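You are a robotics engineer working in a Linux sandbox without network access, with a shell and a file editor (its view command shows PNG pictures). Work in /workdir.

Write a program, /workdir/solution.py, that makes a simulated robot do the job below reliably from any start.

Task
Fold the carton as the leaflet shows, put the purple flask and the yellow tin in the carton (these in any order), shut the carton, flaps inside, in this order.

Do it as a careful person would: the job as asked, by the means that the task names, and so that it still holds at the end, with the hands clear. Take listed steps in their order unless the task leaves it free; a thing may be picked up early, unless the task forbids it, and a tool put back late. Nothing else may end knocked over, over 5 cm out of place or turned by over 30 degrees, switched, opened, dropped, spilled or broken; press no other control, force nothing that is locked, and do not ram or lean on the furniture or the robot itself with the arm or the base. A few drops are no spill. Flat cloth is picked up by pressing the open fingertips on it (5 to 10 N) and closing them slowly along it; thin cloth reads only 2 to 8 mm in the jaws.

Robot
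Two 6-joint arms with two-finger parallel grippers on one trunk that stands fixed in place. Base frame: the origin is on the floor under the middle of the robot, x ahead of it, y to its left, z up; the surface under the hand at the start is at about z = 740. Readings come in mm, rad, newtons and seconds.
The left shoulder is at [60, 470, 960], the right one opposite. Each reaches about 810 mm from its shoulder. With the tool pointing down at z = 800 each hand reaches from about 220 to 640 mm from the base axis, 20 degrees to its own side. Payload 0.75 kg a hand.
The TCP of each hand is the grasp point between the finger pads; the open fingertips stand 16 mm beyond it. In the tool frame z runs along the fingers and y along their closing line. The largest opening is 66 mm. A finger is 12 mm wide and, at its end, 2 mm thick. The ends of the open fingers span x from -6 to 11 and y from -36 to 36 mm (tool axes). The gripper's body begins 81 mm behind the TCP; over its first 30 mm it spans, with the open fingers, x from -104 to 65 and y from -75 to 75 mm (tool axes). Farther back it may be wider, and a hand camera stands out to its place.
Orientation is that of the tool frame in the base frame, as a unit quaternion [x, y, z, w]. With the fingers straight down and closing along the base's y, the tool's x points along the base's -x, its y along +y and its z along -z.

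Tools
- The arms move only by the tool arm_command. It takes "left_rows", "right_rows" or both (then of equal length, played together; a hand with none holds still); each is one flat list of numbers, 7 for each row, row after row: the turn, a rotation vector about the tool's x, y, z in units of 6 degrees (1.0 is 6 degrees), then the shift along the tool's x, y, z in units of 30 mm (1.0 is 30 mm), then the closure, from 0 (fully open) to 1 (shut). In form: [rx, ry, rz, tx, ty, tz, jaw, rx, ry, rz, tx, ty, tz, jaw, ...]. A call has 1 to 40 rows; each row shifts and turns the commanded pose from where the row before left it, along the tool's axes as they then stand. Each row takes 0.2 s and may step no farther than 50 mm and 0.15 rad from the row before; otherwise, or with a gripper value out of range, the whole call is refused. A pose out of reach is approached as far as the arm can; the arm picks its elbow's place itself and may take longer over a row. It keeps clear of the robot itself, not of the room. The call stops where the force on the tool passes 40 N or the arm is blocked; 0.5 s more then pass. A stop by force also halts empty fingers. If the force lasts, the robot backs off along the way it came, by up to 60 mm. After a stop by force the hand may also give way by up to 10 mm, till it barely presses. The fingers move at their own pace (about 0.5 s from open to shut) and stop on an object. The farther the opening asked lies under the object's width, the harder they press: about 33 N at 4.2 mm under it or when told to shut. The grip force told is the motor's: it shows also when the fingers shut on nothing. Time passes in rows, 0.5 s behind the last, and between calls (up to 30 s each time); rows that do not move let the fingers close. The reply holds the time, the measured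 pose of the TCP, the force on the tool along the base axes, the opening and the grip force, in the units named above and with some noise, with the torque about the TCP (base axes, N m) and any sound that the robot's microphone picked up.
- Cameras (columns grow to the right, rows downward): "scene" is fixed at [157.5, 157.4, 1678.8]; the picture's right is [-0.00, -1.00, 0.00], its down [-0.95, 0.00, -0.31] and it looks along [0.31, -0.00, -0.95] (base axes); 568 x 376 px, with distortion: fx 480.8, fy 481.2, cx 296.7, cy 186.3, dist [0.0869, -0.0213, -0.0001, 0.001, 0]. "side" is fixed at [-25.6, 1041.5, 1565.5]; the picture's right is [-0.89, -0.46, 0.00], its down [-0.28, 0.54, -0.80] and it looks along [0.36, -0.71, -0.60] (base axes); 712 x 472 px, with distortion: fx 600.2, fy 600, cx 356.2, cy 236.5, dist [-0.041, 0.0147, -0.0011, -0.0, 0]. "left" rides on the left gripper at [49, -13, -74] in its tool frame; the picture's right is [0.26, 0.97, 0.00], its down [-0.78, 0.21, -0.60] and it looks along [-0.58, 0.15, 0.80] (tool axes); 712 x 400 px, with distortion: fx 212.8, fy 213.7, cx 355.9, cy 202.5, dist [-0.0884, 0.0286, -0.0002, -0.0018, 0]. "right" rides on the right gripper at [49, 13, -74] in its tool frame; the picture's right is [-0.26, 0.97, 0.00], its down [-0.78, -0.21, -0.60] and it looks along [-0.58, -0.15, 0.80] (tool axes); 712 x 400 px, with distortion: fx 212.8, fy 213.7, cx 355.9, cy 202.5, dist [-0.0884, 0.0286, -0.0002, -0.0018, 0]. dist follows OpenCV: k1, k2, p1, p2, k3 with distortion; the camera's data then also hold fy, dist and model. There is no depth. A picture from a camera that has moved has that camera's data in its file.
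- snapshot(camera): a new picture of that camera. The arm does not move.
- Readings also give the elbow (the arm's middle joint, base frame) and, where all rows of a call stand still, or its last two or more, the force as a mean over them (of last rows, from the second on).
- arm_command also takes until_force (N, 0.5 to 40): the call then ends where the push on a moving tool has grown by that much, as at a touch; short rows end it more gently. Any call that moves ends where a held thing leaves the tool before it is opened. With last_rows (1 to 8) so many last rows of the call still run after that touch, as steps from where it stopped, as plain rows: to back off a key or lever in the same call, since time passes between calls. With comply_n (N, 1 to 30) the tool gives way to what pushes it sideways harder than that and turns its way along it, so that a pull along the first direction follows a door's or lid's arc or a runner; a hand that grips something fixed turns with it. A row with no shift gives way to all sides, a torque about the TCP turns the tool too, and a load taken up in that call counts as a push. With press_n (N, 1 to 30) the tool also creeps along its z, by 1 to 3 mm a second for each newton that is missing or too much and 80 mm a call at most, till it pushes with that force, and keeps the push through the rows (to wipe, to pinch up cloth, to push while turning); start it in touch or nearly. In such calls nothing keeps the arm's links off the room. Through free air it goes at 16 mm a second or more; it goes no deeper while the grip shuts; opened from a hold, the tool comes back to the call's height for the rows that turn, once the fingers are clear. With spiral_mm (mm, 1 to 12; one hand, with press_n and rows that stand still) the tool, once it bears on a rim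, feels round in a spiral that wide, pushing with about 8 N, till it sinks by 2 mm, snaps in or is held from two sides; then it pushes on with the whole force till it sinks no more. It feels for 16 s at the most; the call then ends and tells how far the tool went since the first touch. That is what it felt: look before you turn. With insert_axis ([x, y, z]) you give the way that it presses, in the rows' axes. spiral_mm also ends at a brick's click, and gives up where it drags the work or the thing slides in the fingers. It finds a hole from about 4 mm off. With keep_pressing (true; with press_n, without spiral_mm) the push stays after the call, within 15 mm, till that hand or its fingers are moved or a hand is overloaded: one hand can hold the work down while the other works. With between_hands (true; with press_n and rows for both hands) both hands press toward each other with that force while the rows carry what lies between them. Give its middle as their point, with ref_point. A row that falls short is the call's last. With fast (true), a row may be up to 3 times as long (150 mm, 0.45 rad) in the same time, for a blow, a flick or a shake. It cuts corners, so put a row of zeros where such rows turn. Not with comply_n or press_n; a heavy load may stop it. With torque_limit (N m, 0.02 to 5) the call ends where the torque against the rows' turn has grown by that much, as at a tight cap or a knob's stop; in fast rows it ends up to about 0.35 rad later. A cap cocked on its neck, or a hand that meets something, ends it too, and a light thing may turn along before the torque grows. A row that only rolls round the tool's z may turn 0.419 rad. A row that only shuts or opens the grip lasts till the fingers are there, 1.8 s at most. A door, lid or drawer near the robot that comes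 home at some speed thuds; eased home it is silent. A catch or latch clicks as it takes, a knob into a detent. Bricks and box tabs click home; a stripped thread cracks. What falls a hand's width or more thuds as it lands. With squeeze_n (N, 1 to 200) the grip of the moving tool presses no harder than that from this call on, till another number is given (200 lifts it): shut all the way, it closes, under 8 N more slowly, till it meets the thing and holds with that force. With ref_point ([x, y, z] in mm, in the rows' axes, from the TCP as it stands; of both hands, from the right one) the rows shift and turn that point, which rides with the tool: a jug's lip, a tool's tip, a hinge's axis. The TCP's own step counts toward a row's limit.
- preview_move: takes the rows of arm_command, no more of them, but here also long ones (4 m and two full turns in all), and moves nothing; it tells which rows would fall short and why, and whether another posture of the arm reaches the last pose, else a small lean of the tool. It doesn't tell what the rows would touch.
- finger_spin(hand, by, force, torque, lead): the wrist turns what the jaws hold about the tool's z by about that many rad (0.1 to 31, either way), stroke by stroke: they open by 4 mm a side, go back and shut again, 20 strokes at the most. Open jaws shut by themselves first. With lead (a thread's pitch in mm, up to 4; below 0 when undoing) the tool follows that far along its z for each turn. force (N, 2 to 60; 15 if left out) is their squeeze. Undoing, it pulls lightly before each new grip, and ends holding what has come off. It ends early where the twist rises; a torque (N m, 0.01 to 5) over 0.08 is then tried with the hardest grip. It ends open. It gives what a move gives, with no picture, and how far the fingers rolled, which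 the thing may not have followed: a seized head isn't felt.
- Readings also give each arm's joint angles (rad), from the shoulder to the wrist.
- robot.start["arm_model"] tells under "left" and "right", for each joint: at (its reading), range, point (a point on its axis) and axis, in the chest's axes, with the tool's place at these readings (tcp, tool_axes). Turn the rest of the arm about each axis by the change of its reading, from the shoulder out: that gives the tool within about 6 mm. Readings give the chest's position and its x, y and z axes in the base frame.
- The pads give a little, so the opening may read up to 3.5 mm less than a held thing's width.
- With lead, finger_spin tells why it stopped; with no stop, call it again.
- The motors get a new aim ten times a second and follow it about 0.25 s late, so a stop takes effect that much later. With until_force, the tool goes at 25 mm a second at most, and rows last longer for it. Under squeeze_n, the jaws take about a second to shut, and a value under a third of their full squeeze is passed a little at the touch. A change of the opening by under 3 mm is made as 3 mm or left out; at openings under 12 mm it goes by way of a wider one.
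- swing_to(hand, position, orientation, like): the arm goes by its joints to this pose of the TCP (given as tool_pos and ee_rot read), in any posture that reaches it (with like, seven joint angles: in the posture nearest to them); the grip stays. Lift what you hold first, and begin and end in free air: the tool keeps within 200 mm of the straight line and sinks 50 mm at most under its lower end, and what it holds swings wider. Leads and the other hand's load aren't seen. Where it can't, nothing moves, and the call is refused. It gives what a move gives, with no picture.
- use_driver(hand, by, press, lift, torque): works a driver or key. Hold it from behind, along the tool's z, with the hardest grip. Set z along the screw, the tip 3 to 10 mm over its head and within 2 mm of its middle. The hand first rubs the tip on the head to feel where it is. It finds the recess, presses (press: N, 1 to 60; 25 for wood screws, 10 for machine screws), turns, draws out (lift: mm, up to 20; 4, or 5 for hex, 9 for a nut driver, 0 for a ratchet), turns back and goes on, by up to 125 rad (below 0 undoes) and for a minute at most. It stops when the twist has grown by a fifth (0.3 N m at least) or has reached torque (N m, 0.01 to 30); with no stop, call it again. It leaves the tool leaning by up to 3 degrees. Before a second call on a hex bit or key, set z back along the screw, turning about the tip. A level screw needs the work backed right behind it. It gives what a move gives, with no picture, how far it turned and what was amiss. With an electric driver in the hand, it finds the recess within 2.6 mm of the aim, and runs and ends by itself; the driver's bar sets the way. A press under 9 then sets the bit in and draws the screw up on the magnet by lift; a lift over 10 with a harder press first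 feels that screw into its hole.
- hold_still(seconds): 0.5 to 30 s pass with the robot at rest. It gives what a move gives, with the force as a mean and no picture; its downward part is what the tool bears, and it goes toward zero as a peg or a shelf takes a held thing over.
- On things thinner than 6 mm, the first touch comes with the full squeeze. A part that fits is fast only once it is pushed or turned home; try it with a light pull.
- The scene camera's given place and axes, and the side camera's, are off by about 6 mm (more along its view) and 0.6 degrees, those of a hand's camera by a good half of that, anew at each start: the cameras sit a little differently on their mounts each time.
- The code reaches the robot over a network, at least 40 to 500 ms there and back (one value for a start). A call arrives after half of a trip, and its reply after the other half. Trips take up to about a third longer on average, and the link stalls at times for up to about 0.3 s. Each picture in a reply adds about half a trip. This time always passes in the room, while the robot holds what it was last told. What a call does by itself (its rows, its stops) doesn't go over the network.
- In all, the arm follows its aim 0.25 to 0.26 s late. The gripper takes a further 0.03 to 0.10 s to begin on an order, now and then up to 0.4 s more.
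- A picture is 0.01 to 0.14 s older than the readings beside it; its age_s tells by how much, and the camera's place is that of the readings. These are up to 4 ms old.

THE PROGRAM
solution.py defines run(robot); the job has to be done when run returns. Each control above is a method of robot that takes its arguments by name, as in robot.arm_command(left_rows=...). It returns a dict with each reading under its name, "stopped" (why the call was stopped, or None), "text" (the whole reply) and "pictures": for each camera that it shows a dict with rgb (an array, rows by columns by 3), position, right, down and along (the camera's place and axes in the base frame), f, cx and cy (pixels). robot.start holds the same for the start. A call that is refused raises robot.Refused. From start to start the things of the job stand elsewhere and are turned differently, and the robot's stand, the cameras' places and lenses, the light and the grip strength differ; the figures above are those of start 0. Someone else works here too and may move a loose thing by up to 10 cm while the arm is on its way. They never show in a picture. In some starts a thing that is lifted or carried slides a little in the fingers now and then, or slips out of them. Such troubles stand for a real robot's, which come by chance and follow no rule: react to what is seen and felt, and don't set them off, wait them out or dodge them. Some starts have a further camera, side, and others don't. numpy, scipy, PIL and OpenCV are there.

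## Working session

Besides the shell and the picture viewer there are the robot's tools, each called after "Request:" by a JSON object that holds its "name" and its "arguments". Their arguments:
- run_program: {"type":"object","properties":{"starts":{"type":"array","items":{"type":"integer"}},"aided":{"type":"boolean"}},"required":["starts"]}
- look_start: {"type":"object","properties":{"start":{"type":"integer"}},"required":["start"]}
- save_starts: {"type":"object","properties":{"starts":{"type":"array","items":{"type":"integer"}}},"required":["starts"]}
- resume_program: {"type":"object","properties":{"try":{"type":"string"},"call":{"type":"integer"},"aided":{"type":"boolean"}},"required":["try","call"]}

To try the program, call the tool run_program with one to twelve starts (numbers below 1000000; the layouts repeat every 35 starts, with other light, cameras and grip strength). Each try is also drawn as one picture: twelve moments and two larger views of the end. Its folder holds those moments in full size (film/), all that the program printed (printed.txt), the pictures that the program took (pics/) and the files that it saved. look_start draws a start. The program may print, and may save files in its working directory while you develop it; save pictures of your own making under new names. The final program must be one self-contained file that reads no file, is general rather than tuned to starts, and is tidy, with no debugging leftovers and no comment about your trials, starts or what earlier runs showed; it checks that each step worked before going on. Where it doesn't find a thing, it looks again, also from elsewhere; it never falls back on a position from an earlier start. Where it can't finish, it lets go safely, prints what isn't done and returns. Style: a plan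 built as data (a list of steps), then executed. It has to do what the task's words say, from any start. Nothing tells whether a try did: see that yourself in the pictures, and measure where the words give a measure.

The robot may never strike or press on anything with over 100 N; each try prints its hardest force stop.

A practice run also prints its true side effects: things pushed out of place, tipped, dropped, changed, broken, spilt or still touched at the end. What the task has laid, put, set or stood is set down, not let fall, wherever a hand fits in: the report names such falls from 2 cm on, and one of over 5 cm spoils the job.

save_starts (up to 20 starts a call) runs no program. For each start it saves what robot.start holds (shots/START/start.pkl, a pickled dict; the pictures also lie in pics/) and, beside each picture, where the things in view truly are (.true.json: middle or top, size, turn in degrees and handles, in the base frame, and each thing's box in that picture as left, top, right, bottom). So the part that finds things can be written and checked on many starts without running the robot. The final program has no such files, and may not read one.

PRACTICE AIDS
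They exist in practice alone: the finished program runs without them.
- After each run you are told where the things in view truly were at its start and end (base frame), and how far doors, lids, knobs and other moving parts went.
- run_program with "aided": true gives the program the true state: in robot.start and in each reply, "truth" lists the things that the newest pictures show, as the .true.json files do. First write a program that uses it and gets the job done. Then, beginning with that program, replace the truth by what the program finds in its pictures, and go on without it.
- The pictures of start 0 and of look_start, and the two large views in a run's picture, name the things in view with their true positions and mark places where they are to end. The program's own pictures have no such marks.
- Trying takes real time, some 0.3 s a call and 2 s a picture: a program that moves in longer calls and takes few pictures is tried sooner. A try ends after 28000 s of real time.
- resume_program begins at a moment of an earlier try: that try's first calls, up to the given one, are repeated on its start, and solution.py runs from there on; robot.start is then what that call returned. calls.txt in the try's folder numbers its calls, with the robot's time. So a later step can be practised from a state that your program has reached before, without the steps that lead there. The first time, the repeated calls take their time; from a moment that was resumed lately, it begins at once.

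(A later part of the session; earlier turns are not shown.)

```bash
cd /workdir; for s in 0 3 4 2 5 6 9; do echo "== $s"; dev/S 059_start$s 11 13 | head -60; done
```

```text
== 0
179 643s STEP 11 raise the front wall and roll it over the ears
180 649s   l(-1 38 50) e(-1 -2 -0) F(-0 4 3) o18.6/18   
181 649s   look left (287.7 54.6 0.7) err(5.7 -5.4 -0.3) 38/0 tw(-0.4 0.7 -0.9)
182 657s   l(-1 39 3) e(-1 -1 0) F(0 1 -18) o18.6/18 r(2 -164 46) e(2 1 1) F(1 3 -0) o66.0/66   
183 657s   look right (288.9 56.2 0.6) err(6.9 -3.8 -0.4) 213/14 tw(0.1 0.7 1.3)
184 664s   r(1 -73 29) e(1 2 1) F(-1 1 2) o48.3/44  carton=282,61,741,1,0 nfear=104 top=58 front=92 ffear=104 
185 665s   r(-1 -73 27) e(-1 2 -1) F(-1 1 1) o37.2/37  inner=4 nfear=108 top=61 fside=80 
186 668s   r(0 -73 31) e(0 3 3) F(1 4 -10) o31.5/31  inner=27 nfear=105 
187 669s   r(0 -72 37) e(0 3 10) F(2 7 -19) o28.2/29  inner=40 top=58 nside=83 fside=82 PEAK32
188 671s   r(1 -72 36) e(1 4 14) F(2 7 -22) o29.7/29  inner=62 nfear=101 top=51 ffear=99 PEAK38
189 673s   r(0 -74 12) e(0 3 -2) F(-0 2 -7) o29.4/29  inner=58 nfear=89 top=90 front=88 nside=89 ffear=89 fside=89 
190 674s   r(-0 -73 8) e(-0 4 2) F(1 5 -8) o29.7/29  inner=55 nfear=91 top=92 front=89 ffear=91 
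191 676s   r(0 -73 6) e(0 4 0) F(-1 -1 1) o21.3/20  inner=72 nfear=89 top=89 ffear=89 
192 678s    ! arm_command stopped in row 4 (right hand): the held thing left the tool; the commanded pose is now the measured one
195 682s   r(1 -74 6) e(1 3 0) F(-1 -1 2) o13.8/14  inner=105 top=70 
196 684s   r(0 -72 6) e(0 4 0) F(-2 -3 3) o10.8/10  inner=107 
197 686s   r(0 -72 6) e(0 5 0) F(-1 -2 2) o8.4/0  inner=110 
198 688s   r(0 -76 7) e(0 1 1) F(-0 -1 0) o14.7/14  inner=100 top=79 
199 689s   r(-1 -76 7) e(-1 1 1) F(0 -1 0) o19.8/20   
200 691s    ! arm_command heard: click, click
200 691s   r(-1 -77 7) e(-1 -0 1) F(-0 -1 2) o29.7/30  inner=98 top=81 
202 708s   r(1 -59 137) e(1 1 2) F(-0 -0 -2) o65.7/66   
203 708s   look right (286.6 56.7 0.6) err(4.6 -5.3 -0.4) 71/0 tw(0.6 -0.5 -0.4)
203 708s   measure front 90.0 true 89
204 713s STEP 12 lock the tabs
205 718s   r(1 -69 99) e(1 -0 -1) F(-2 -3 3) o59.7/60   
206 718s   look right (285.9 57.0 0.7) err(3.9 -5.0 -0.3) 182/6 tw(-0.2 -1.0 -1.0)
207 722s   r(0 -70 41) e(0 -1 -1) F(-1 -1 -3) o59.4/60   
208 724s   r(0 -70 41) e(0 -1 -1) F(-1 -1 -7) o59.4/60   
209 730s STEP 13 make room for the lid
== 3
168 563s STEP 11 raise the front wall and roll it over the ears
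169 569s   l(-0 40 50) e(-0 0 -0) F(0 -1 1) o17.7/18   
170 569s   look left (300.2 -58.6 -0.5) err(1.2 -3.6 0.5) 45/2 tw(0.3 0.3 -0.4)
171 575s   l(-2 41 2) e(-2 1 -1) F(-0 1 -18) o17.7/18 r(1 -165 44) e(1 0 -1) F(-1 -2 2) o66.0/66  carton=299,-54,741,-1,0 
172 575s   look right (300.9 -57.0 -0.8) err(1.9 -3.0 0.2) 146/3 tw(-0.2 0.4 0.5)
173 582s   r(3 -73 28) e(3 2 -0) F(-2 2 1) o49.2/44  ffear=101 top=57 front=91 nfear=100 
174 584s   r(1 -73 27) e(1 2 -1) F(-1 2 0) o36.3/37  ffear=103 top=63 
175 585s   r(1 -74 30) e(1 2 2) F(1 3 -12) o31.8/31  inner=24 fside=82 nside=82 nfear=104 
176 587s   r(1 -73 33) e(1 2 6) F(2 5 -18) o28.8/29  ffear=101 inner=49 top=55 nfear=102 PEAK32
177 588s   r(2 -75 19) e(2 0 -3) F(-2 1 -4) o28.8/29  ffear=92 inner=51 top=88 fside=88 nside=88 front=89 nfear=92 
178 590s   r(2 -75 13) e(2 2 -1) F(-2 1 -4) o29.4/29  ffear=94 top=94 front=91 nfear=94 
179 592s   r(3 -74 8) e(3 3 2) F(-0 4 -8) o29.7/29  fside=90 nside=90 
180 593s   r(3 -75 7) e(3 2 1) F(-2 2 -2) o21.6/20  carton=298,-52,741,-1,0 ffear=89 inner=70 top=90 front=88 nfear=89 
181 595s    ! arm_command stopped in row 3 (right hand): the held thing left the tool; the commanded pose is now the measured one
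184 598s   r(1 -74 7) e(1 3 1) F(-1 -0 0) o15.6/14  inner=107 top=70 fside=88 nside=88 
185 600s   r(0 -73 6) e(0 4 -0) F(-1 -1 3) o10.8/10   
186 602s   r(-0 -73 6) e(-0 4 -0) F(-1 -0 2) o8.4/0  inner=110 front=90 
187 604s   r(-1 -76 6) e(-1 0 0) F(0 -0 -0) o14.4/14  inner=101 top=78 
188 605s   r(0 -76 7) e(0 1 1) F(0 0 -1) o18.6/20   
189 606s   r(-0 -77 6) e(-0 0 0) F(-0 -0 0) o29.7/30  inner=99 top=80 
191 622s   r(2 -60 134) e(2 0 -1) F(-2 -2 2) o65.7/66   
192 622s   look right (298.9 -57.2 -0.7) err(-0.1 -6.2 -0.7) 68/1 tw(0.4 -0.1 0.1)
192 622s   measure front 91.5 true 89
193 626s STEP 12 lock the tabs
194 630s   r(-1 -68 103) e(-1 1 3) F(2 2 -5) o59.7/60   
195 630s   look right (298.4 -54.0 -0.9) err(-0.6 -3.0 -0.9) 206/2 tw(-0.1 -0.1 0.6)
196 634s    ! arm_command heard: click, click
196 634s   r(-0 -69 42) e(-0 0 0) F(-0 -1 -4) o59.4/60   
197 636s   r(-0 -69 42) e(-0 -0 0) F(0 -1 -10) o59.4/60   
198 641s STEP 13 make room for the lid
== 4
166 526s STEP 11 raise the front wall and roll it over the ears
167 532s   l(-2 41 47) e(-2 1 -3) F(-0 2 3) o18.4/18   
168 532s   look left (366.5 -41.5 0.9) err(4.5 -5.5 -0.1) 47/3 tw(-0.1 0.4 -0.7)
169 538s   l(-1 40 3) e(-1 0 -0) F(-1 2 -18) o18.4/18 r(3 -165 44) e(3 0 -1) F(-3 -2 2) o65.9/66   
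170 538s   look right (366.3 -41.7 1.0) err(4.3 -5.7 -0.0) 167/14 tw(0.2 0.3 0.4)
171 545s   r(1 -73 29) e(1 2 1) F(-0 5 -2) o43.9/44  top=58 front=90 nfear=96 ffear=100 
172 546s   r(1 -73 28) e(1 3 0) F(-2 1 0) o37.4/37  top=60 nfear=98 ffear=102 
173 548s   r(1 -73 29) e(1 3 1) F(-0 1 -8) o31.7/31  inner=17 top=69 front=92 nfear=103 fside=84 ffear=104 
174 549s   r(2 -72 32) e(2 3 5) F(1 3 -14) o28.7/29  inner=41 top=65 nfear=100 nside=85 fside=85 ffear=102 
175 551s   r(0 -73 19) e(0 2 -3) F(-2 -1 -3) o29.3/29  carton=362,-34,741,1,0 top=98 front=89 nfear=92 nside=90 fside=90 ffear=92 
176 552s   r(0 -73 13) e(0 4 -1) F(-2 -0 -3) o29.4/29  inner=46 
177 554s   r(2 -73 7) e(2 4 1) F(-1 2 -4) o29.4/29  inner=48 nfear=90 ffear=90 
178 556s    ! arm_command stopped in row 1 (right hand): the held thing left the tool; the commanded pose is now the measured one
181 559s   r(2 -72 6) e(2 5 0) F(-4 -3 4) o21.3/20  inner=72 top=88 
182 562s    ! arm_command stopped in row 4 (right hand): the held thing left the tool; the commanded pose is now the measured one
185 565s   r(1 -73 8) e(1 4 2) F(-2 -1 1) o13.9/14  inner=108 top=70 nside=88 fside=88 
186 566s   r(1 -72 8) e(1 5 2) F(-2 -1 1) o9.3/10  top=74 
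187 568s   r(1 -71 8) e(1 6 2) F(-2 -1 1) o8.2/0   
188 570s   r(0 -73 7) e(0 3 1) F(1 -0 -3) o12.3/14  inner=99 top=80 
189 571s    ! arm_command heard: click, click
189 571s   r(-1 -77 7) e(-1 0 1) F(1 1 -2) o21.1/20   
190 573s   r(-1 -76 6) e(-1 1 0) F(1 -0 -1) o29.4/30   
192 588s   r(0 -58 137) e(0 2 2) F(-1 -1 -1) o65.5/66   
193 588s   look right (365.5 -41.1 0.7) err(3.5 -8.1 -0.3) 64/0 tw(0.1 -0.3 -0.2)
193 588s   measure front 90.0 true 89
194 592s STEP 12 lock the tabs
195 596s   r(-1 -66 103) e(-1 3 3) F(2 -0 -3) o59.5/60   
196 596s   look right (365.0 -39.1 0.7) err(3.0 -6.1 -0.3) 191/1 tw(-0.1 -0.5 0.4)
197 599s   r(-1 -69 42) e(-1 0 0) F(0 -1 -5) o59.5/60   
198 600s   r(-1 -69 42) e(-1 0 0) F(0 -1 -9) o59.5/60   
199 605s STEP 13 make room for the lid
== 2
160 579s STEP 11 raise the front wall and roll it over the ears
161 584s   l(-1 38 51) e(-1 -2 1) F(-1 3 3) o17.6/18   
162 584s   look left (361.8 -30.5 -0.0) err(-1.2 -3.5 -0.0) 50/3 tw(0.7 1.2 -1.7)
163 592s   l(-2 39 2) e(-2 -1 -1) F(-0 2 -17) o17.6/18 r(1 -163 45) e(1 2 0) F(-4 -6 6) o65.9/66   
164 592s   look right (363.3 -29.4 0.5) err(1.3 -3.4 0.5) 188/11 tw(-0.4 -0.4 -0.7)
165 599s   r(-2 -72 27) e(-2 3 -1) F(-2 -1 3) o49.0/44  carton=362,-25,741,0,0 top=59 ffear=102 front=92 nfear=103 
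166 600s   r(-3 -73 26) e(-3 2 -2) F(-0 1 1) o38.5/37  top=63 ffear=100 nfear=101 
167 602s   r(-2 -73 28) e(-2 3 -0) F(0 0 -7) o31.0/31  inner=30 top=59 ffear=103 nside=81 nfear=103 
168 604s   r(-1 -73 32) e(-1 3 5) F(2 4 -15) o29.2/29  fside=83 inner=48 top=55 ffear=101 nfear=101 
169 606s   r(-2 -75 17) e(-2 1 -5) F(-1 0 -2) o28.4/29  fside=89 inner=50 top=92 ffear=90 front=88 nside=89 nfear=90 
170 608s   r(-2 -74 12) e(-2 3 -2) F(0 2 -5) o28.4/29  top=96 ffear=93 front=91 nfear=93 
171 610s   r(-1 -74 7) e(-1 3 1) F(1 3 -5) o29.2/29  fside=90 nside=90 
172 612s   r(-1 -74 5) e(-1 3 -1) F(-1 -1 2) o22.0/20  inner=69 top=90 ffear=89 front=88 nfear=89 
173 614s   r(-1 -74 5) e(-1 3 -1) F(-2 -1 3) o15.5/14  fside=88 inner=95 top=75 nside=88 
174 616s   r(-1 -73 5) e(-1 3 -1) F(-2 -1 3) o11.2/10  inner=106 top=70 
175 619s   r(-1 -73 5) e(-1 4 -1) F(-1 -0 2) o8.3/0  inner=110 front=90 
176 620s   r(-1 -75 5) e(-1 2 -1) F(-1 -2 3) o13.0/14  inner=108 
177 622s   r(-1 -76 5) e(-1 1 -1) F(-0 -1 1) o20.2/20   
178 623s   r(-1 -76 4) e(-1 1 -2) F(-0 -1 2) o30.2/30   
180 639s   r(-1 -59 133) e(-1 1 -2) F(-1 -2 3) o65.9/66   
181 639s   look right (362.4 -28.8 0.2) err(0.4 -4.8 0.2) 65/0 tw(0.1 -0.2 -0.1)
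181 639s   measure front 90.0 true 90
182 644s STEP 12 lock the tabs
183 648s   r(-1 -68 99) e(-1 1 -1) F(-1 -2 1) o60.1/60   
184 648s   look right (362.7 -26.7 0.3) err(0.7 -2.7 0.3) 215/0 tw(0.3 -0.4 0.2)
185 652s   r(-0 -68 43) e(-0 1 1) F(0 -1 -5) o59.8/60   
186 654s   r(-1 -68 43) e(-1 1 1) F(1 -0 -11) o59.8/60  inner=106 
187 656s   r(-1 -68 43) e(-1 1 1) F(0 -0 -16) o59.8/60   
187 656s   >> Trouble with "lock the tabs": the tabs have not clicked home
190 660s   r(-1 -68 43) e(0 -0 1) F(0 1 -1) o65.9/66   
192 665s   look scene (361.4 -29.1 0.2) err(-0.6 -4.1 0.2) 508/0 tw(0.0 0.0 0.0)
192 665s   spot scene carton (361.4 -29.1 0.2) err(-0.6 -4.1 0.2)
193 670s   r(2 -69 101) e(2 -0 1) F(-0 1 -2) o60.1/60   
194 670s   look right (362.0 -27.0 0.3) err(0.0 -2.0 0.3) 211/0 tw(0.2 -0.4 0.0)
195 674s   r(1 -68 43) e(1 1 1) F(0 0 -6) o60.1/60   
196 676s   r(0 -68 43) e(0 1 1) F(0 0 -11) o59.8/60  inner=104 
197 677s   r(0 -68 43) e(0 1 1) F(-0 -1 -15) o59.8/60   
197 677s   >> Trouble with "lock the tabs": the tabs have not clicked home
200 682s   r(0 -68 43) e(0 0 1) F(-0 -0 -0) o65.9/66  carton=360,-25,742,0,0 
202 686s   look scene (360.3 -28.9 0.0) err(0.3 -3.9 0.0) 502/0 tw(0.0 0.0 0.0)
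202 686s   spot scene carton (360.3 -28.9 0.0) err(0.3 -3.9 0.0)
203 691s   r(-1 -68 101) e(-1 1 1) F(0 -1 1) o60.1/60   
204 691s   look right (360.9 -27.1 0.1) err(0.9 -2.1 0.1) 217/1 tw(0.3 -0.4 0.1)
205 695s   r(-1 -68 43) e(-1 1 1) F(-0 -1 -5) o59.8/60   
206 697s   r(-1 -68 43) e(-1 1 1) F(-0 -1 -10) o59.8/60   
207 699s   r(-1 -69 43) e(-1 0 1) F(-0 -1 -15) o59.8/60  inner=102 
207 699s   >> Trouble with "lock the tabs": the tabs have not clicked home
210 703s   r(-0 -68 43) e(0 0 1) F(-0 -0 -0) o65.9/66   
212 708s   look scene (358.2 -29.0 -0.5) err(-0.8 -4.0 -0.5) 505/0 tw(0.0 0.0 0.0)
212 708s   spot scene carton (358.2 -29.0 -0.5) err(-0.8 -4.0 -0.5)
213 713s   r(1 -68 100) e(1 1 0) F(1 1 -2) o60.1/60   
214 713s   look right (359.1 -27.3 -0.3) err(0.1 -2.3 -0.3) 215/1 tw(0.2 -0.4 0.2)
215 717s   r(0 -67 43) e(0 2 1) F(0 -1 -6) o60.1/60   
216 719s   r(0 -67 43) e(0 2 1) F(-0 -1 -10) o59.8/60  inner=100 top=72 
217 721s   r(0 -68 43) e(0 1 1) F(-0 -1 -15) o59.8/60  front=89 
217 721s   >> Trouble with "lock the tabs": the tabs have not clicked home
217 721s   >> FAILED 12 lock the tabs
219 726s   >> END carton=359,-25,742,0,0 pflask=572,45,753,0,0 ytin=537,-105,753,-42,0 fbear=90 fside=88 inner=99 top=73 ffear=89 front=89 nbear=92 nside=88 nfear=89
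== 5
165 560s STEP 11 raise the front wall and roll it over the ears
166 566s   l(-2 37 51) e(-2 -3 1) F(-1 6 3) o17.7/18   
167 566s   look left (302.1 -11.1 -0.5) err(6.1 -6.1 -0.5) 40/3 tw(0.0 0.2 -0.3)
168 573s   l(-3 40 3) e(-3 0 0) F(0 2 -19) o17.8/18 r(-2 -165 45) e(-2 0 0) F(2 0 -1) o66.0/66   
169 573s   look right (301.8 -10.1 -0.7) err(5.8 -5.1 -0.7) 179/2 tw(0.1 0.4 0.5)
170 580s   r(-2 -73 29) e(-2 2 1) F(-0 2 -0) o47.5/44  ffear=101 top=58 front=91 nfear=101 
171 581s   r(-5 -73 27) e(-5 2 -1) F(-1 -2 3) o37.5/37  ffear=102 top=62 
172 583s   r(-4 -73 30) e(-4 2 2) F(3 2 -9) o31.2/31  inner=27 top=59 nside=81 fside=81 nfear=104 
173 585s   r(-4 -73 35) e(-4 3 8) F(4 6 -18) o27.8/29  inner=45 top=55 nfear=102 PEAK32
174 586s   r(-4 -75 20) e(-4 1 -2) F(0 0 -4) o28.8/29  ffear=91 inner=52 top=86 nside=88 fside=88 front=88 nfear=91 
175 588s   r(-4 -75 13) e(-4 2 -1) F(-0 -0 -1) o29.0/29  top=95 
176 590s   r(-3 -74 9) e(-3 3 3) F(1 3 -5) o30.4/29  ffear=93 inner=49 nside=90 fside=90 front=91 nfear=93 
177 592s   r(-3 -74 8) e(-3 3 2) F(-0 -1 2) o22.0/20  carton=296,-3,741,0,0 ffear=89 inner=69 top=90 front=88 nfear=89 
178 594s   r(-2 -73 8) e(-2 4 2) F(1 -0 -1) o16.2/14  inner=94 top=74 nside=88 fside=88 front=90 
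179 595s   r(-2 -74 8) e(-2 3 2) F(-0 -1 1) o12.4/10  inner=103 top=70 
180 597s   r(-2 -73 8) e(-2 4 2) F(0 -0 1) o8.2/0  inner=110 
181 599s   r(-2 -75 8) e(-2 2 2) F(1 -0 -1) o12.3/14  inner=107 
182 600s   r(-2 -77 7) e(-2 -0 1) F(1 -0 1) o20.3/20   
183 601s   r(-2 -77 7) e(-2 -0 1) F(1 -1 1) o30.2/30   
185 618s   r(-3 -60 136) e(-3 0 1) F(1 0 -0) o66.0/66   
186 618s   look right (301.2 -9.4 -0.7) err(5.2 -6.4 -0.7) 62/0 tw(0.1 0.1 0.2)
186 618s   measure front 90.0 true 90
187 622s STEP 12 lock the tabs
188 626s   r(-1 -67 102) e(-1 2 2) F(1 0 -3) o60.0/60   
189 626s   look right (300.8 -7.1 -0.8) err(4.8 -4.1 -0.8) 191/13 tw(-0.1 0.0 0.1)
190 630s   r(-3 -69 43) e(-3 -0 1) F(1 0 -6) o60.0/60  inner=106 
191 631s   r(-3 -69 43) e(-3 -0 1) F(1 -0 -10) o60.0/60   
192 633s   r(-3 -69 43) e(-3 -0 1) F(1 -0 -15) o60.0/60   
192 633s   >> Trouble with "lock the tabs": the tabs have not clicked home
195 637s   r(-3 -69 43) e(-0 0 0) F(0 -1 0) o66.0/66   
197 642s   look scene (300.4 -9.6 -0.6) err(5.4 -5.6 -0.6) 432/0 tw(0.0 0.0 0.0)
197 642s   spot scene carton (300.4 -9.6 -0.6) err(5.4 -5.6 -0.6)
198 647s   r(0 -68 100) e(0 1 0) F(-1 -2 2) o60.0/60   
199 647s   look right (299.2 -7.3 -1.1) err(4.2 -3.3 -1.1) 186/12 tw(-0.0 -0.1 -0.0)
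200 650s   r(-1 -70 43) e(-1 -1 1) F(1 -0 -5) o60.0/60   
201 652s   r(-1 -70 43) e(-1 -1 1) F(1 0 -10) o60.0/60  inner=104 
202 654s   r(-1 -70 43) e(-1 -1 1) F(0 -0 -15) o60.0/60   
202 654s   >> Trouble with "lock the tabs": the tabs have not clicked home
205 657s   r(-1 -70 43) e(0 0 1) F(-0 0 -0) o66.0/66   
207 662s   look scene (300.1 -9.3 -0.8) err(5.1 -6.3 -0.8) 433/0 tw(0.0 0.0 0.0)
207 662s   spot scene carton (300.1 -9.3 -0.8) err(5.1 -6.3 -0.8)
208 667s   r(1 -67 101) e(1 2 1) F(-0 -2 -0) o60.0/60   
209 667s   look right (299.3 -7.1 -1.1) err(4.3 -4.1 -1.1) 186/12 tw(0.0 0.0 0.1)
210 671s   r(-1 -69 43) e(-1 0 1) F(1 0 -6) o60.0/60   
211 673s   r(-1 -69 43) e(-1 0 1) F(1 0 -11) o60.0/60   
212 674s   r(-1 -69 43) e(-1 0 1) F(0 -0 -15) o60.0/60  inner=102 
212 674s   >> Trouble with "lock the tabs": the tabs have not clicked home
215 678s   r(-1 -68 44) e(-0 1 0) F(0 -1 0) o66.0/66  carton=293,-4,742,-1,0 
217 684s   look scene (299.0 -9.6 -0.9) err(6.0 -5.6 0.1) 395/0 tw(0.0 0.0 0.0)
217 684s   spot scene carton (299.0 -9.6 -0.9) err(6.0 -5.6 0.1)
218 688s   r(0 -68 101) e(0 1 1) F(0 -0 -1) o60.0/60   
219 688s   look right (298.0 -7.3 -1.3) err(5.0 -3.3 -0.3) 186/10 tw(0.1 -0.1 0.2)
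220 692s   r(-0 -70 43) e(-0 -1 1) F(1 1 -6) o59.9/60   
221 694s   r(-0 -70 43) e(-0 -1 1) F(0 0 -10) o59.9/60  inner=100 top=72 
222 696s   r(-0 -70 43) e(-0 -1 1) F(-0 -0 -14) o59.9/60   
222 696s   >> Trouble with "lock the tabs": the tabs have not clicked home
222 696s   >> FAILED 12 lock the tabs
224 701s   >> END carton=293,-4,742,-1,0 pflask=543,77,753,-21,0 ytin=536,-194,753,82,0 ffear=89 inner=99 top=73 nbear=90 fbear=90 nside=88 fside=88 front=89 nfear=89
== 6
170 554s STEP 11 raise the front wall and roll it over the ears
171 560s   l(-3 42 49) e(-3 2 -1) F(2 -4 -2) o17.8/18   
172 560s   look left (295.8 0.3 -0.2) err(-3.2 0.3 -0.2) 39/1 tw(0.6 -0.2 0.2)
173 566s   l(-3 40 3) e(-3 0 -0) F(-1 2 -18) o17.8/18 r(2 -165 45) e(2 -0 0) F(-0 2 -1) o65.9/66   
174 566s   look right (297.8 0.6 -0.4) err(-1.2 0.6 -0.4) 221/1 tw(-0.6 0.2 0.1)
175 573s   r(1 -72 30) e(1 3 2) F(-1 2 -0) o43.9/44  carton=299,2,741,0,0 ffear=102 top=56 front=92 nfear=102 
176 575s   r(-1 -74 27) e(-1 2 -1) F(-2 -2 4) o36.5/37  ffear=99 top=61 front=89 nfear=99 
177 577s   r(-1 -74 28) e(-1 1 0) F(0 -0 -6) o32.8/31  ffear=103 top=58 front=92 inner=31 fside=81 nside=81 nfear=103 
178 578s   r(-0 -73 32) e(-0 3 5) F(1 3 -14) o30.0/29  ffear=100 top=52 inner=52 nfear=100 
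179 580s   r(-1 -77 16) e(-1 -1 -6) F(-1 2 -4) o30.4/29  ffear=89 top=89 front=87 inner=55 fside=89 nside=89 nfear=89 
180 582s   r(-1 -75 11) e(-1 2 -3) F(-1 1 -3) o29.6/29  inner=57 
181 583s   r(-0 -74 6) e(-0 3 -0) F(0 3 -5) o30.0/29  top=92 inner=54 
182 585s   r(0 -73 5) e(0 3 -1) F(-2 -1 2) o22.3/20  inner=67 
183 587s   r(1 -73 5) e(1 4 -1) F(-2 -2 4) o15.8/14  top=75 inner=95 fside=88 nside=88 
184 589s   r(1 -73 5) e(1 4 -1) F(-2 -3 4) o11.1/10  top=70 front=90 inner=106 
185 591s   r(1 -73 5) e(1 4 -1) F(-2 -2 4) o8.2/0  inner=110 
186 593s   r(-0 -76 5) e(-0 1 -1) F(-1 -1 1) o14.3/14  inner=108 
187 594s   r(-1 -77 5) e(-1 0 -1) F(-1 -1 2) o18.3/20   
188 595s   r(-0 -76 5) e(-0 1 -1) F(1 1 -1) o30.2/30   
190 611s   r(-0 -55 134) e(-0 5 -1) F(-0 -2 -1) o65.9/66   
191 611s   look right (296.2 0.3 -0.3) err(-2.8 -2.7 -0.3) 65/0 tw(0.2 -0.3 -0.4)
191 611s   measure front 91.5 true 90
192 616s STEP 12 lock the tabs
193 620s   r(1 -70 96) e(1 -1 -4) F(-3 -4 7) o60.1/60   
194 620s   look right (296.4 5.2 -0.6) err(-2.6 2.2 -0.6) 193/7 tw(-0.2 0.1 -0.0)
195 623s   r(2 -68 43) e(2 1 1) F(-1 -1 -5) o59.8/60   
196 624s   r(2 -68 43) e(2 1 1) F(-2 -2 -9) o59.8/60  inner=106 
197 626s   r(2 -68 43) e(2 1 1) F(-2 -2 -14) o59.8/60   
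197 626s   >> Trouble with "lock the tabs": the tabs have not clicked home
200 630s   r(2 -68 43) e(0 0 0) F(-0 0 -0) o65.9/66   
202 634s   look scene (294.9 1.4 -0.6) err(-4.1 -1.6 -0.6) 487/0 tw(0.0 0.0 0.0)
202 634s   spot scene carton (294.9 1.4 -0.6) err(-4.1 -1.6 -0.6)
203 639s   r(-0 -67 100) e(-0 2 -0) F(-0 -1 -0) o60.1/60   
204 639s   look right (295.0 5.8 -1.0) err(-4.0 2.8 -1.0) 188/6 tw(-0.3 0.1 0.0)
205 642s   r(-0 -69 43) e(-0 0 1) F(-1 -1 -4) o60.1/60   
206 644s   r(-0 -69 43) e(-0 0 1) F(-0 -1 -9) o60.1/60   
207 645s   r(-0 -69 43) e(-0 -0 1) F(-0 -1 -15) o60.1/60  inner=104 
207 645s   >> Trouble with "lock the tabs": the tabs have not clicked home
210 648s   r(-0 -69 43) e(0 0 0) F(-0 0 -0) o65.9/66   
212 653s   look scene (295.1 1.3 -0.4) err(-2.9 -1.7 -0.4) 485/0 tw(0.0 0.0 0.0)
212 653s   spot scene carton (295.1 1.3 -0.4) err(-2.9 -1.7 -0.4)
213 658s   r(-2 -67 97) e(-2 2 -3) F(-2 -5 7) o59.8/60   
214 658s   look right (294.9 5.7 -0.9) err(-3.1 2.7 -0.9) 192/5 tw(-0.3 0.1 0.0)
215 661s   r(-1 -70 43) e(-1 -1 1) F(0 0 -5) o59.8/60  carton=298,4,741,0,0 
216 663s   r(-1 -70 43) e(-1 -1 1) F(0 0 -10) o59.8/60   
217 664s   r(-1 -70 43) e(-1 -1 1) F(0 0 -15) o59.8/60   
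217 664s   >> Trouble with "lock the tabs": the tabs have not clicked home
220 668s   r(-1 -70 43) e(0 0 0) F(0 1 -1) o65.7/66   
222 673s   look scene (294.8 1.9 -0.5) err(-3.2 -2.1 -0.5) 469/0 tw(0.0 0.0 0.0)
222 673s   spot scene carton (294.8 1.9 -0.5) err(-3.2 -2.1 -0.5)
223 677s   r(1 -72 101) e(1 -3 1) F(-1 -0 1) o59.8/60   
224 677s   look right (295.1 6.4 -0.8) err(-2.9 2.4 -0.8) 199/5 tw(-0.4 0.1 -0.1)
225 680s   r(-1 -69 43) e(-1 0 1) F(0 -1 -5) o59.8/60   
226 682s   r(-1 -69 43) e(-1 0 1) F(0 -1 -10) o59.8/60  inner=102 
227 684s   r(-1 -69 43) e(-1 0 1) F(0 -1 -14) o59.8/60  top=72 
227 684s   >> Trouble with "lock the tabs": the tabs have not clicked home
227 684s   >> FAILED 12 lock the tabs
229 689s   >> END carton=298,4,742,0,0 pflask=554,-144,753,-160,0 ytin=538,82,753,-172,0 ffear=89 top=72 front=89 inner=101 fside=88 nbear=89 fbear=90 nside=88 nfear=89
== 9
182 586s STEP 11 raise the front wall and roll it over the ears
183 591s   l(-2 43 48) e(-2 3 -2) F(3 -6 -1) o18.0/18   
184 591s   look left (337.1 14.3 1.4) err(-3.9 -0.7 0.4) 41/2 tw(0.1 0.2 -0.3)
185 598s   l(-2 41 2) e(-2 1 -1) F(-1 2 -18) o18.0/18 r(1 -165 47) e(1 -0 2) F(2 4 -3) o65.7/66  carton=341,16,741,1,0 
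186 598s   look right (335.6 14.6 1.3) err(-5.4 -1.4 0.3) 180/4 tw(0.5 0.4 0.7)
187 604s   r(-0 -74 29) e(-0 1 1) F(1 6 -2) o51.3/44  nfear=94 top=58 front=87 ffear=95 
188 606s   r(-2 -72 29) e(-2 3 1) F(1 3 -1) o36.6/37  nfear=100 top=59 front=91 ffear=102 
189 607s   r(-2 -72 32) e(-2 3 4) F(3 4 -12) o31.2/31  nfear=106 inner=21 ffear=104 fside=81 
190 608s   r(-1 -72 36) e(-1 3 9) F(4 6 -18) o28.2/29  nfear=104 inner=40 top=57 nside=82 
191 610s   r(0 -72 36) e(0 4 14) F(3 6 -20) o28.2/29  nfear=100 inner=62 top=49 ffear=99 PEAK35
192 611s   r(-2 -74 12) e(-2 3 -2) F(-1 1 -3) o28.5/29  nfear=90 inner=57 top=92 front=88 nside=89 ffear=90 fside=89 
193 613s   r(-1 -73 9) e(-1 4 3) F(1 3 -7) o29.4/29  inner=54 
194 615s   r(-0 -73 8) e(-0 4 2) F(-1 -1 1) o21.9/20  inner=69 top=90 
195 617s    ! arm_command stopped in row 4 (right hand): the held thing left the tool; the commanded pose is now the measured one
198 620s   r(-1 -73 8) e(-1 4 2) F(-1 -0 0) o13.5/14  carton=341,18,741,1,0 inner=102 top=71 
199 622s   r(-1 -73 8) e(-1 4 2) F(-1 -1 0) o11.1/10  inner=106 front=90 
200 624s   r(-1 -72 8) e(-1 5 2) F(-1 -0 0) o8.1/0  inner=110 
201 625s   r(-1 -73 9) e(-1 4 3) F(0 -2 -0) o12.9/14  inner=103 
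202 626s   r(-1 -76 6) e(-1 1 0) F(-0 -1 0) o20.4/20  inner=96 
203 627s   r(-0 -75 7) e(-0 2 1) F(0 -1 -1) o29.7/30  inner=78 front=86 
205 643s   r(-1 -60 138) e(-1 0 3) F(1 0 -2) o65.7/66  nfear=87 inner=61 top=58 front=52 nside=85 ffear=86 fside=85 
206 643s   look right (335.7 14.8 1.3) err(-4.3 -2.2 0.3) 61/0 tw(0.0 0.0 0.0)
206 643s   measure front 54.0 true 52
206 643s   >> Trouble with "raise the front wall and roll it over the ears": the front rests at 54 degrees
209 647s   r(-1 -59 138) e(0 1 0) F(-1 -1 0) o65.7/66   
211 651s   look scene (334.9 15.2 1.3) err(-5.1 -1.8 0.3) 348/0 tw(0.0 0.0 0.0)
211 651s   spot scene carton (334.9 15.2 1.3) err(-5.1 -1.8 0.3)
212 656s   r(1 -60 136) e(1 0 1) F(0 1 -1) o65.7/66   
213 656s   look right (335.2 14.5 1.4) err(-4.8 -2.5 0.4) 59/5 tw(-0.1 0.1 0.1)
213 656s   measure front 55.5 true 52
214 665s   l(-1 41 50) e(-1 1 -0) F(0 0 2) o18.0/18   
215 665s   look left (335.6 15.6 1.3) err(-4.4 -1.4 0.3) 38/0 tw(-0.1 -0.2 0.1)
216 671s   l(-1 41 2) e(-1 1 -1) F(1 -2 -20) o18.0/18 r(1 -165 45) e(1 -0 0) F(-0 1 1) o65.7/66   
217 671s   look right (334.0 16.1 1.2) err(-6.0 -1.9 0.2) 56/6 tw(0.6 0.2 0.5)
218 678s   r(-1 -72 32) e(-1 3 4) F(1 4 -2) o44.1/44  nfear=96 inner=58 top=54 front=91 ffear=96 fside=83 
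219 680s   r(-3 -74 27) e(-3 1 -1) F(0 2 -1) o37.5/37  nfear=90 front=86 ffear=89 
220 681s   r(-3 -76 25) e(-3 -1 -3) F(1 2 -4) o30.9/31  inner=60 top=56 front=82 
221 682s   r(-4 -75 23) e(-4 0 -4) F(-0 0 -4) o29.1/29  inner=76 front=85 
222 684s   r(-4 -74 17) e(-4 1 -5) F(0 0 -4) o29.1/29  inner=79 top=67 front=87 fside=86 
223 685s   r(-4 -74 11) e(-4 3 -3) F(0 1 -3) o29.4/29   
224 687s   r(-2 -73 7) e(-2 4 1) F(1 4 -6) o29.7/29  inner=76 
225 689s   r(-1 -73 5) e(-1 4 -1) F(-1 -2 2) o23.1/20  inner=106 top=45 
226 690s   r(-1 -73 4) e(-1 4 -2) F(-3 -5 5) o21.3/14  inner=118 top=34 front=89 PEAK33
227 692s   r(-2 -72 4) e(-2 5 -2) F(-2 -5 5) o18.9/10  carton=339,19,741,1,0 inner=125 top=32 PEAK32
228 694s   r(-3 -73 4) e(-3 4 -2) F(-2 -5 4) o18.9/0   
229 695s   r(-3 -73 5) e(-3 4 -1) F(1 -3 0) o18.9/14   
230 697s   r(-3 -74 5) e(-3 3 -1) F(1 -3 1) o23.1/20  inner=105 top=46 front=87 nside=87 
231 699s   r(-1 -75 8) e(-1 2 1) F(2 1 -3) o28.8/30  inner=101 top=34 front=84 
232 700s    ! arm_command stopped in row 3 (right hand): the force on the tool passed its limit at 40 N (the readings are from after the stop); the commanded pose is now 
232 700s   l(-1 35 10) e(-6 -419 -220) F(-465 1087 1091) o18.0/66 r(-3 -64 21) e(-3 -4 -114) F(-26 -45 113) o32.7/66  carton=338,20,744,0,1 nfear=87 inner=99 top=20 front
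232 700s   >> Trouble with "raise the front wall and roll it over the ears": a move was cut short: stopped in row 3 (right hand): the force on the tool passed its limit a
235 704s   l(2 32 18) e(3 -3 9) F(1 -3 -6) o28.2/28 r(-3 -62 21) e(0 1 0) F(-0 -1 0) o42.9/43  carton=339,31,741,1,0 nfear=84 inner=68 top=37 front=53 nside=69 fside=67 
238 714s   look scene (341.3 17.7 4.2) err(2.3 -13.3 3.2) None
238 714s   spot scene carton (341.3 17.7 4.2) err(2.3 -13.3 3.2)
239 718s   r(-1 -58 135) e(-1 2 -0) F(0 -1 -0) o66.0/66   
240 718s   look right (340.7 24.6 3.5) err(1.7 -6.4 2.5) 53/1 tw(0.7 -0.8 -0.0)
240 718s   measure front 57.0 true 52
241 728s   l(1 41 50) e(1 1 -0) F(0 -1 1) o17.7/18   
242 728s   look left (340.7 24.6 3.5) err(1.7 -6.4 2.5) None
242 728s   >> Trouble with "raise the front wall and roll it over the ears": the left camera does not show the carton
```

```bash
cd /workdir; for s in 0 9 5 3; do echo "== $s"; dev/S 059_start$s 6 9 | grep -E "STEP|held|measure|side=" | cut -c1-200; done; grep -n "STEP 7 \|STEP 11 " runs/059_start*/log.txt
```

```text
== 0
98 301s STEP 6 fold up the near side
108 330s   l(-118 24 2) e(1 -1 2) F(1 1 -18) o52.5/47  nside=2 
109 335s   l(-66 24 4) e(1 -1 1) F(7 1 -20) o49.5/42  carton=363,86,741,-1,0 nside=32 PEAK32
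110 340s   l(-126 23 26) e(-0 -2 1) F(0 1 -0) o66.0/66  carton=365,86,741,-1,0 nside=13 
112 348s   l(-63 21 20) e(-1 -4 3) F(5 2 -6) o66.0/66 r(22 -28 3) e(2 -4 -0) F(-3 3 -20) o65.7/66  nfear=-6 nbear=-6 nside=138 
113 354s   held nfear=-17 nbear=-17 nside=142
114 358s   l(-94 23 71) e(1 -2 1) F(0 1 -2) o66.0/66 r(22 -28 3) e(2 -4 -0) F(3 8 -22) o65.7/66  nfear=-4 nbear=-4 nside=83 
117 374s   measure near side 84.0 true 83
118 378s STEP 7 turn in the back ears
123 398s   l(72 59 22) e(2 1 -1) F(-0 -1 -0) o12.6/13  carton=364,84,741,-1,0 fbear=152 fside=88 
124 404s   held 
125 408s   l(-56 104 95) e(-1 -1 0) F(0 1 1) o19.5/20  fbear=89 fside=79 
127 416s   l(-70 59 22) e(0 0 -0) F(1 -2 -2) o12.6/13  nbear=153 nside=93 
128 421s   held 
131 440s   l(1 68 136) e(1 -3 1) F(-1 2 -1) o65.7/66  nbear=89 nside=80 
132 440s   measure far back ear 90.0 true 89
132 440s   measure near back ear 88.5 true 89
133 447s STEP 8 turn in the front ears
138 467s   r(74 -62 23) e(4 -4 1) F(-0 3 -2) o12.6/13  ffear=149 fside=82 
139 473s   held 
140 478s   r(-54 -106 95) e(1 -1 -0) F(0 2 -1) o19.5/20  ffear=88 fside=79 
142 485s   r(-69 -59 22) e(0 -1 0) F(0 1 -1) o12.6/13  nfear=152 nside=91 
143 491s   held 
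145 504s   l(0 -73 136) e(0 -2 1) F(0 -0 -2) o65.7/66  carton=362,85,741,-1,0 nfear=87 nside=81 
146 504s   measure far front ear 90.0 true 88
146 504s   measure near front ear 93.0 true 87
147 510s STEP 9 slide the carton to where its front is in reach
== 9
102 280s STEP 6 fold up the near side
112 309s   l(-66 25 2) e(1 0 -1) F(3 4 -12) o41.4/43  nside=5 
120 328s   l(-64 26 2) e(2 1 -1) F(6 0 -18) o50.4/43  carton=389,55,741,-1,0 nside=37 
121 332s   l(-126 25 25) e(-0 -0 0) F(-0 1 1) o65.7/66  nside=16 
123 340s   l(-63 24 19) e(-1 -1 2) F(5 -0 -8) o66.0/66 r(19 -28 2) e(-2 -2 -1) F(-1 3 -21) o66.0/66  nfear=-6 nside=138 nbear=-6 
124 345s   held nfear=-19 nside=143 nbear=-19
125 349s   l(-94 24 70) e(1 -1 0) F(0 -0 -1) o65.7/66 r(19 -28 2) e(-1 -2 -1) F(3 5 -22) o66.0/66  nfear=-6 nside=83 nbear=-6 
128 365s   measure near side 84.0 true 83
129 368s STEP 7 turn in the back ears
134 386s   l(72 63 21) e(2 4 -1) F(1 -4 -2) o12.3/13  fbear=149 fside=85 
135 392s   held fbear=151
136 396s   l(-54 106 95) e(1 1 -0) F(-2 1 2) o20.4/20  fbear=88 fside=78 
138 402s   l(-70 61 21) e(-0 2 -1) F(1 -3 -1) o11.7/13  nside=94 nbear=152 
139 408s   held 
141 424s   l(-0 70 137) e(-0 -1 2) F(1 -1 -2) o65.7/66  nside=80 nbear=89 
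142 424s   measure far back ear 88.5 true 88
142 424s   measure near back ear 90.0 true 89
143 429s STEP 8 turn in the front ears
148 448s   r(71 -61 23) e(2 -2 1) F(3 5 -4) o12.3/13  ffear=149 fside=85 
149 454s   held 
150 459s   r(-55 -104 95) e(-0 1 0) F(0 0 0) o20.1/20  ffear=88 fside=79 
152 465s   r(-71 -59 21) e(-1 -1 -1) F(2 4 -2) o11.7/13  nfear=153 nside=93 
153 470s   held 
155 487s   r(2 -68 138) e(2 3 3) F(3 4 -7) o65.7/66  carton=387,54,741,0,0 nfear=90 nside=80 
156 487s   measure far front ear 91.5 true 88
156 487s   measure near front ear 93.0 true 90
157 492s STEP 9 slide the carton to where its front is in reach
== 5
91 261s STEP 6 fold up the near side
101 288s   r(-119 -25 2) e(1 -0 2) F(2 -0 -18) o52.0/47  nside=2 
102 294s   r(-68 -26 4) e(-1 -1 1) F(8 0 -20) o47.4/42  nside=32 PEAK33
103 298s   r(-127 -25 25) e(-2 -0 0) F(1 0 -0) o66.0/66  nside=13 
105 306s   l(19 27 3) e(-2 2 1) F(-2 -3 -21) o66.0/66 r(-62 -23 22) e(0 2 4) F(5 1 -9) o66.0/66  nbear=-4 nside=137 nfear=-4 
106 312s   held nbear=-11 nside=140 nfear=-11
107 316s   l(19 27 4) e(-2 2 1) F(1 -3 -21) o66.0/66 r(-95 -25 71) e(-1 0 1) F(1 2 -2) o66.0/66  nbear=-1 nside=81 nfear=-1 
110 332s   measure near side 81.0 true 81
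111 336s STEP 7 turn in the back ears
116 355s   l(72 62 22) e(2 4 -0) F(0 -2 -1) o11.5/13  fbear=152 fside=88 
117 361s   held fbear=154
118 366s   l(-57 104 95) e(-2 -1 -0) F(1 1 1) o20.3/20  fbear=90 fside=78 
120 372s   l(-71 60 21) e(-2 2 -1) F(1 -2 -1) o12.9/13  nbear=152 nside=90 
121 378s   held 
123 395s   l(-2 70 137) e(-2 -1 2) F(1 -0 -1) o66.0/66  nbear=90 nside=78 
124 395s   measure far back ear 91.5 true 90
124 395s   measure near back ear 93.0 true 90
125 400s STEP 8 turn in the front ears
130 419s   r(71 -63 22) e(1 -5 0) F(-0 2 0) o11.0/13  ffear=150 fside=90 
131 424s   held 
132 429s   r(-58 -104 95) e(-3 1 -0) F(1 -2 2) o19.9/20  ffear=89 fside=80 
134 436s   r(-71 -60 22) e(-1 -2 0) F(1 2 -2) o12.6/13  nside=89 nfear=152 
135 442s   held 
137 458s   r(-2 -70 137) e(-2 1 2) F(1 -0 -1) o65.7/66  nside=79 nfear=90 
138 458s   measure far front ear 90.0 true 89
138 458s   measure near front ear 90.0 true 90
139 462s STEP 9 slide the carton to where its front is in reach
== 3
97 276s STEP 6 fold up the near side
106 305s   r(-62 -25 3) e(2 0 0) F(7 0 -20) o53.4/46  carton=369,-74,741,1,0 nside=31 PEAK31
107 310s   r(-123 -25 24) e(2 0 -1) F(-1 -0 1) o66.0/66  carton=371,-73,741,1,0 nside=12 
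109 317s   l(16 27 3) e(-3 3 0) F(1 -7 -24) o66.0/66 r(-63 -22 21) e(-0 3 3) F(4 -2 -7) o66.0/66  nbear=-5 nside=138 nfear=-5 
110 322s   held nbear=-16 nside=142 nfear=-16
111 326s   l(16 27 3) e(-2 3 0) F(4 -7 -23) o66.0/66 r(-93 -24 68) e(1 1 -2) F(-1 -2 3) o66.0/66  nbear=-3 nside=82 nfear=-3 
114 342s   measure near side 81.0 true 82
115 346s STEP 7 turn in the back ears
120 366s   l(71 61 23) e(1 2 1) F(1 -3 -2) o12.9/13  carton=370,-75,741,1,0 fbear=152 fside=86 
121 371s   held 
122 376s   l(-55 103 95) e(-0 -2 -0) F(-0 2 1) o19.8/20  fbear=88 fside=79 
124 382s   l(-71 63 22) e(-1 4 -0) F(2 -5 -3) o13.2/13  nbear=147 nside=93 
125 388s   held nbear=154 nside=91
127 401s   r(3 71 136) e(3 -0 1) F(0 1 -2) o66.0/66  nbear=88 nside=79 
128 401s   measure far back ear 85.5 true 88
128 401s   measure near back ear 84.0 true 88
129 406s STEP 8 turn in the front ears
134 424s   r(73 -60 21) e(3 -2 -1) F(0 3 -3) o12.9/13  carton=368,-73,741,1,0 ffear=148 fside=84 
135 430s   held ffear=150
136 434s   r(-54 -106 92) e(1 -1 -3) F(-2 -2 4) o19.8/20  ffear=86 fside=79 
138 441s   r(-69 -60 21) e(0 -1 -1) F(1 3 -3) o12.6/13  nside=90 nfear=150 
139 447s   held nside=92
141 463s   r(1 -70 136) e(1 1 1) F(-0 -0 -1) o66.0/66  nside=80 nfear=85 
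142 463s   measure far front ear 87.0 true 86
142 463s   measure near front ear 88.5 true 85
143 469s STEP 9 slide the carton to where its front is in reach
runs/059_start0/log.txt:85:118 378s STEP 7 turn in the back ears
runs/059_start0/log.txt:148:179 643s STEP 11 raise the front wall and roll it over the ears
runs/059_start1/log.txt:90:124 422s STEP 7 turn in the back ears
runs/059_start1/log.txt:147:178 660s STEP 11 raise the front wall and roll it over the ears
runs/059_start2/log.txt:88:114 378s STEP 7 turn in the back ears
runs/059_start2/log.txt:137:160 579s STEP 11 raise the front wall and roll it over the ears
runs/059_start3/log.txt:82:115 346s STEP 7 turn in the back ears
runs/059_start3/log.txt:138:168 563s STEP 11 raise the front wall and roll it over the ears
runs/059_start4/log.txt:88:119 336s STEP 7 turn in the back ears
runs/059_start4/log.txt:138:166 526s STEP 11 raise the front wall and roll it over the ears
runs/059_start5/log.txt:76:111 336s STEP 7 turn in the back ears
runs/059_start5/log.txt:133:165 560s STEP 11 raise the front wall and roll it over the ears
runs/059_start6/log.txt:83:116 337s STEP 7 turn in the back ears
runs/059_start6/log.txt:140:170 554s STEP 11 raise the front wall and roll it over the ears
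runs/059_start9/log.txt:95:129 368s STEP 7 turn in the back ears
runs/059_start9/log.txt:151:182 586s STEP 11 raise the front wall and roll it over the ears
```

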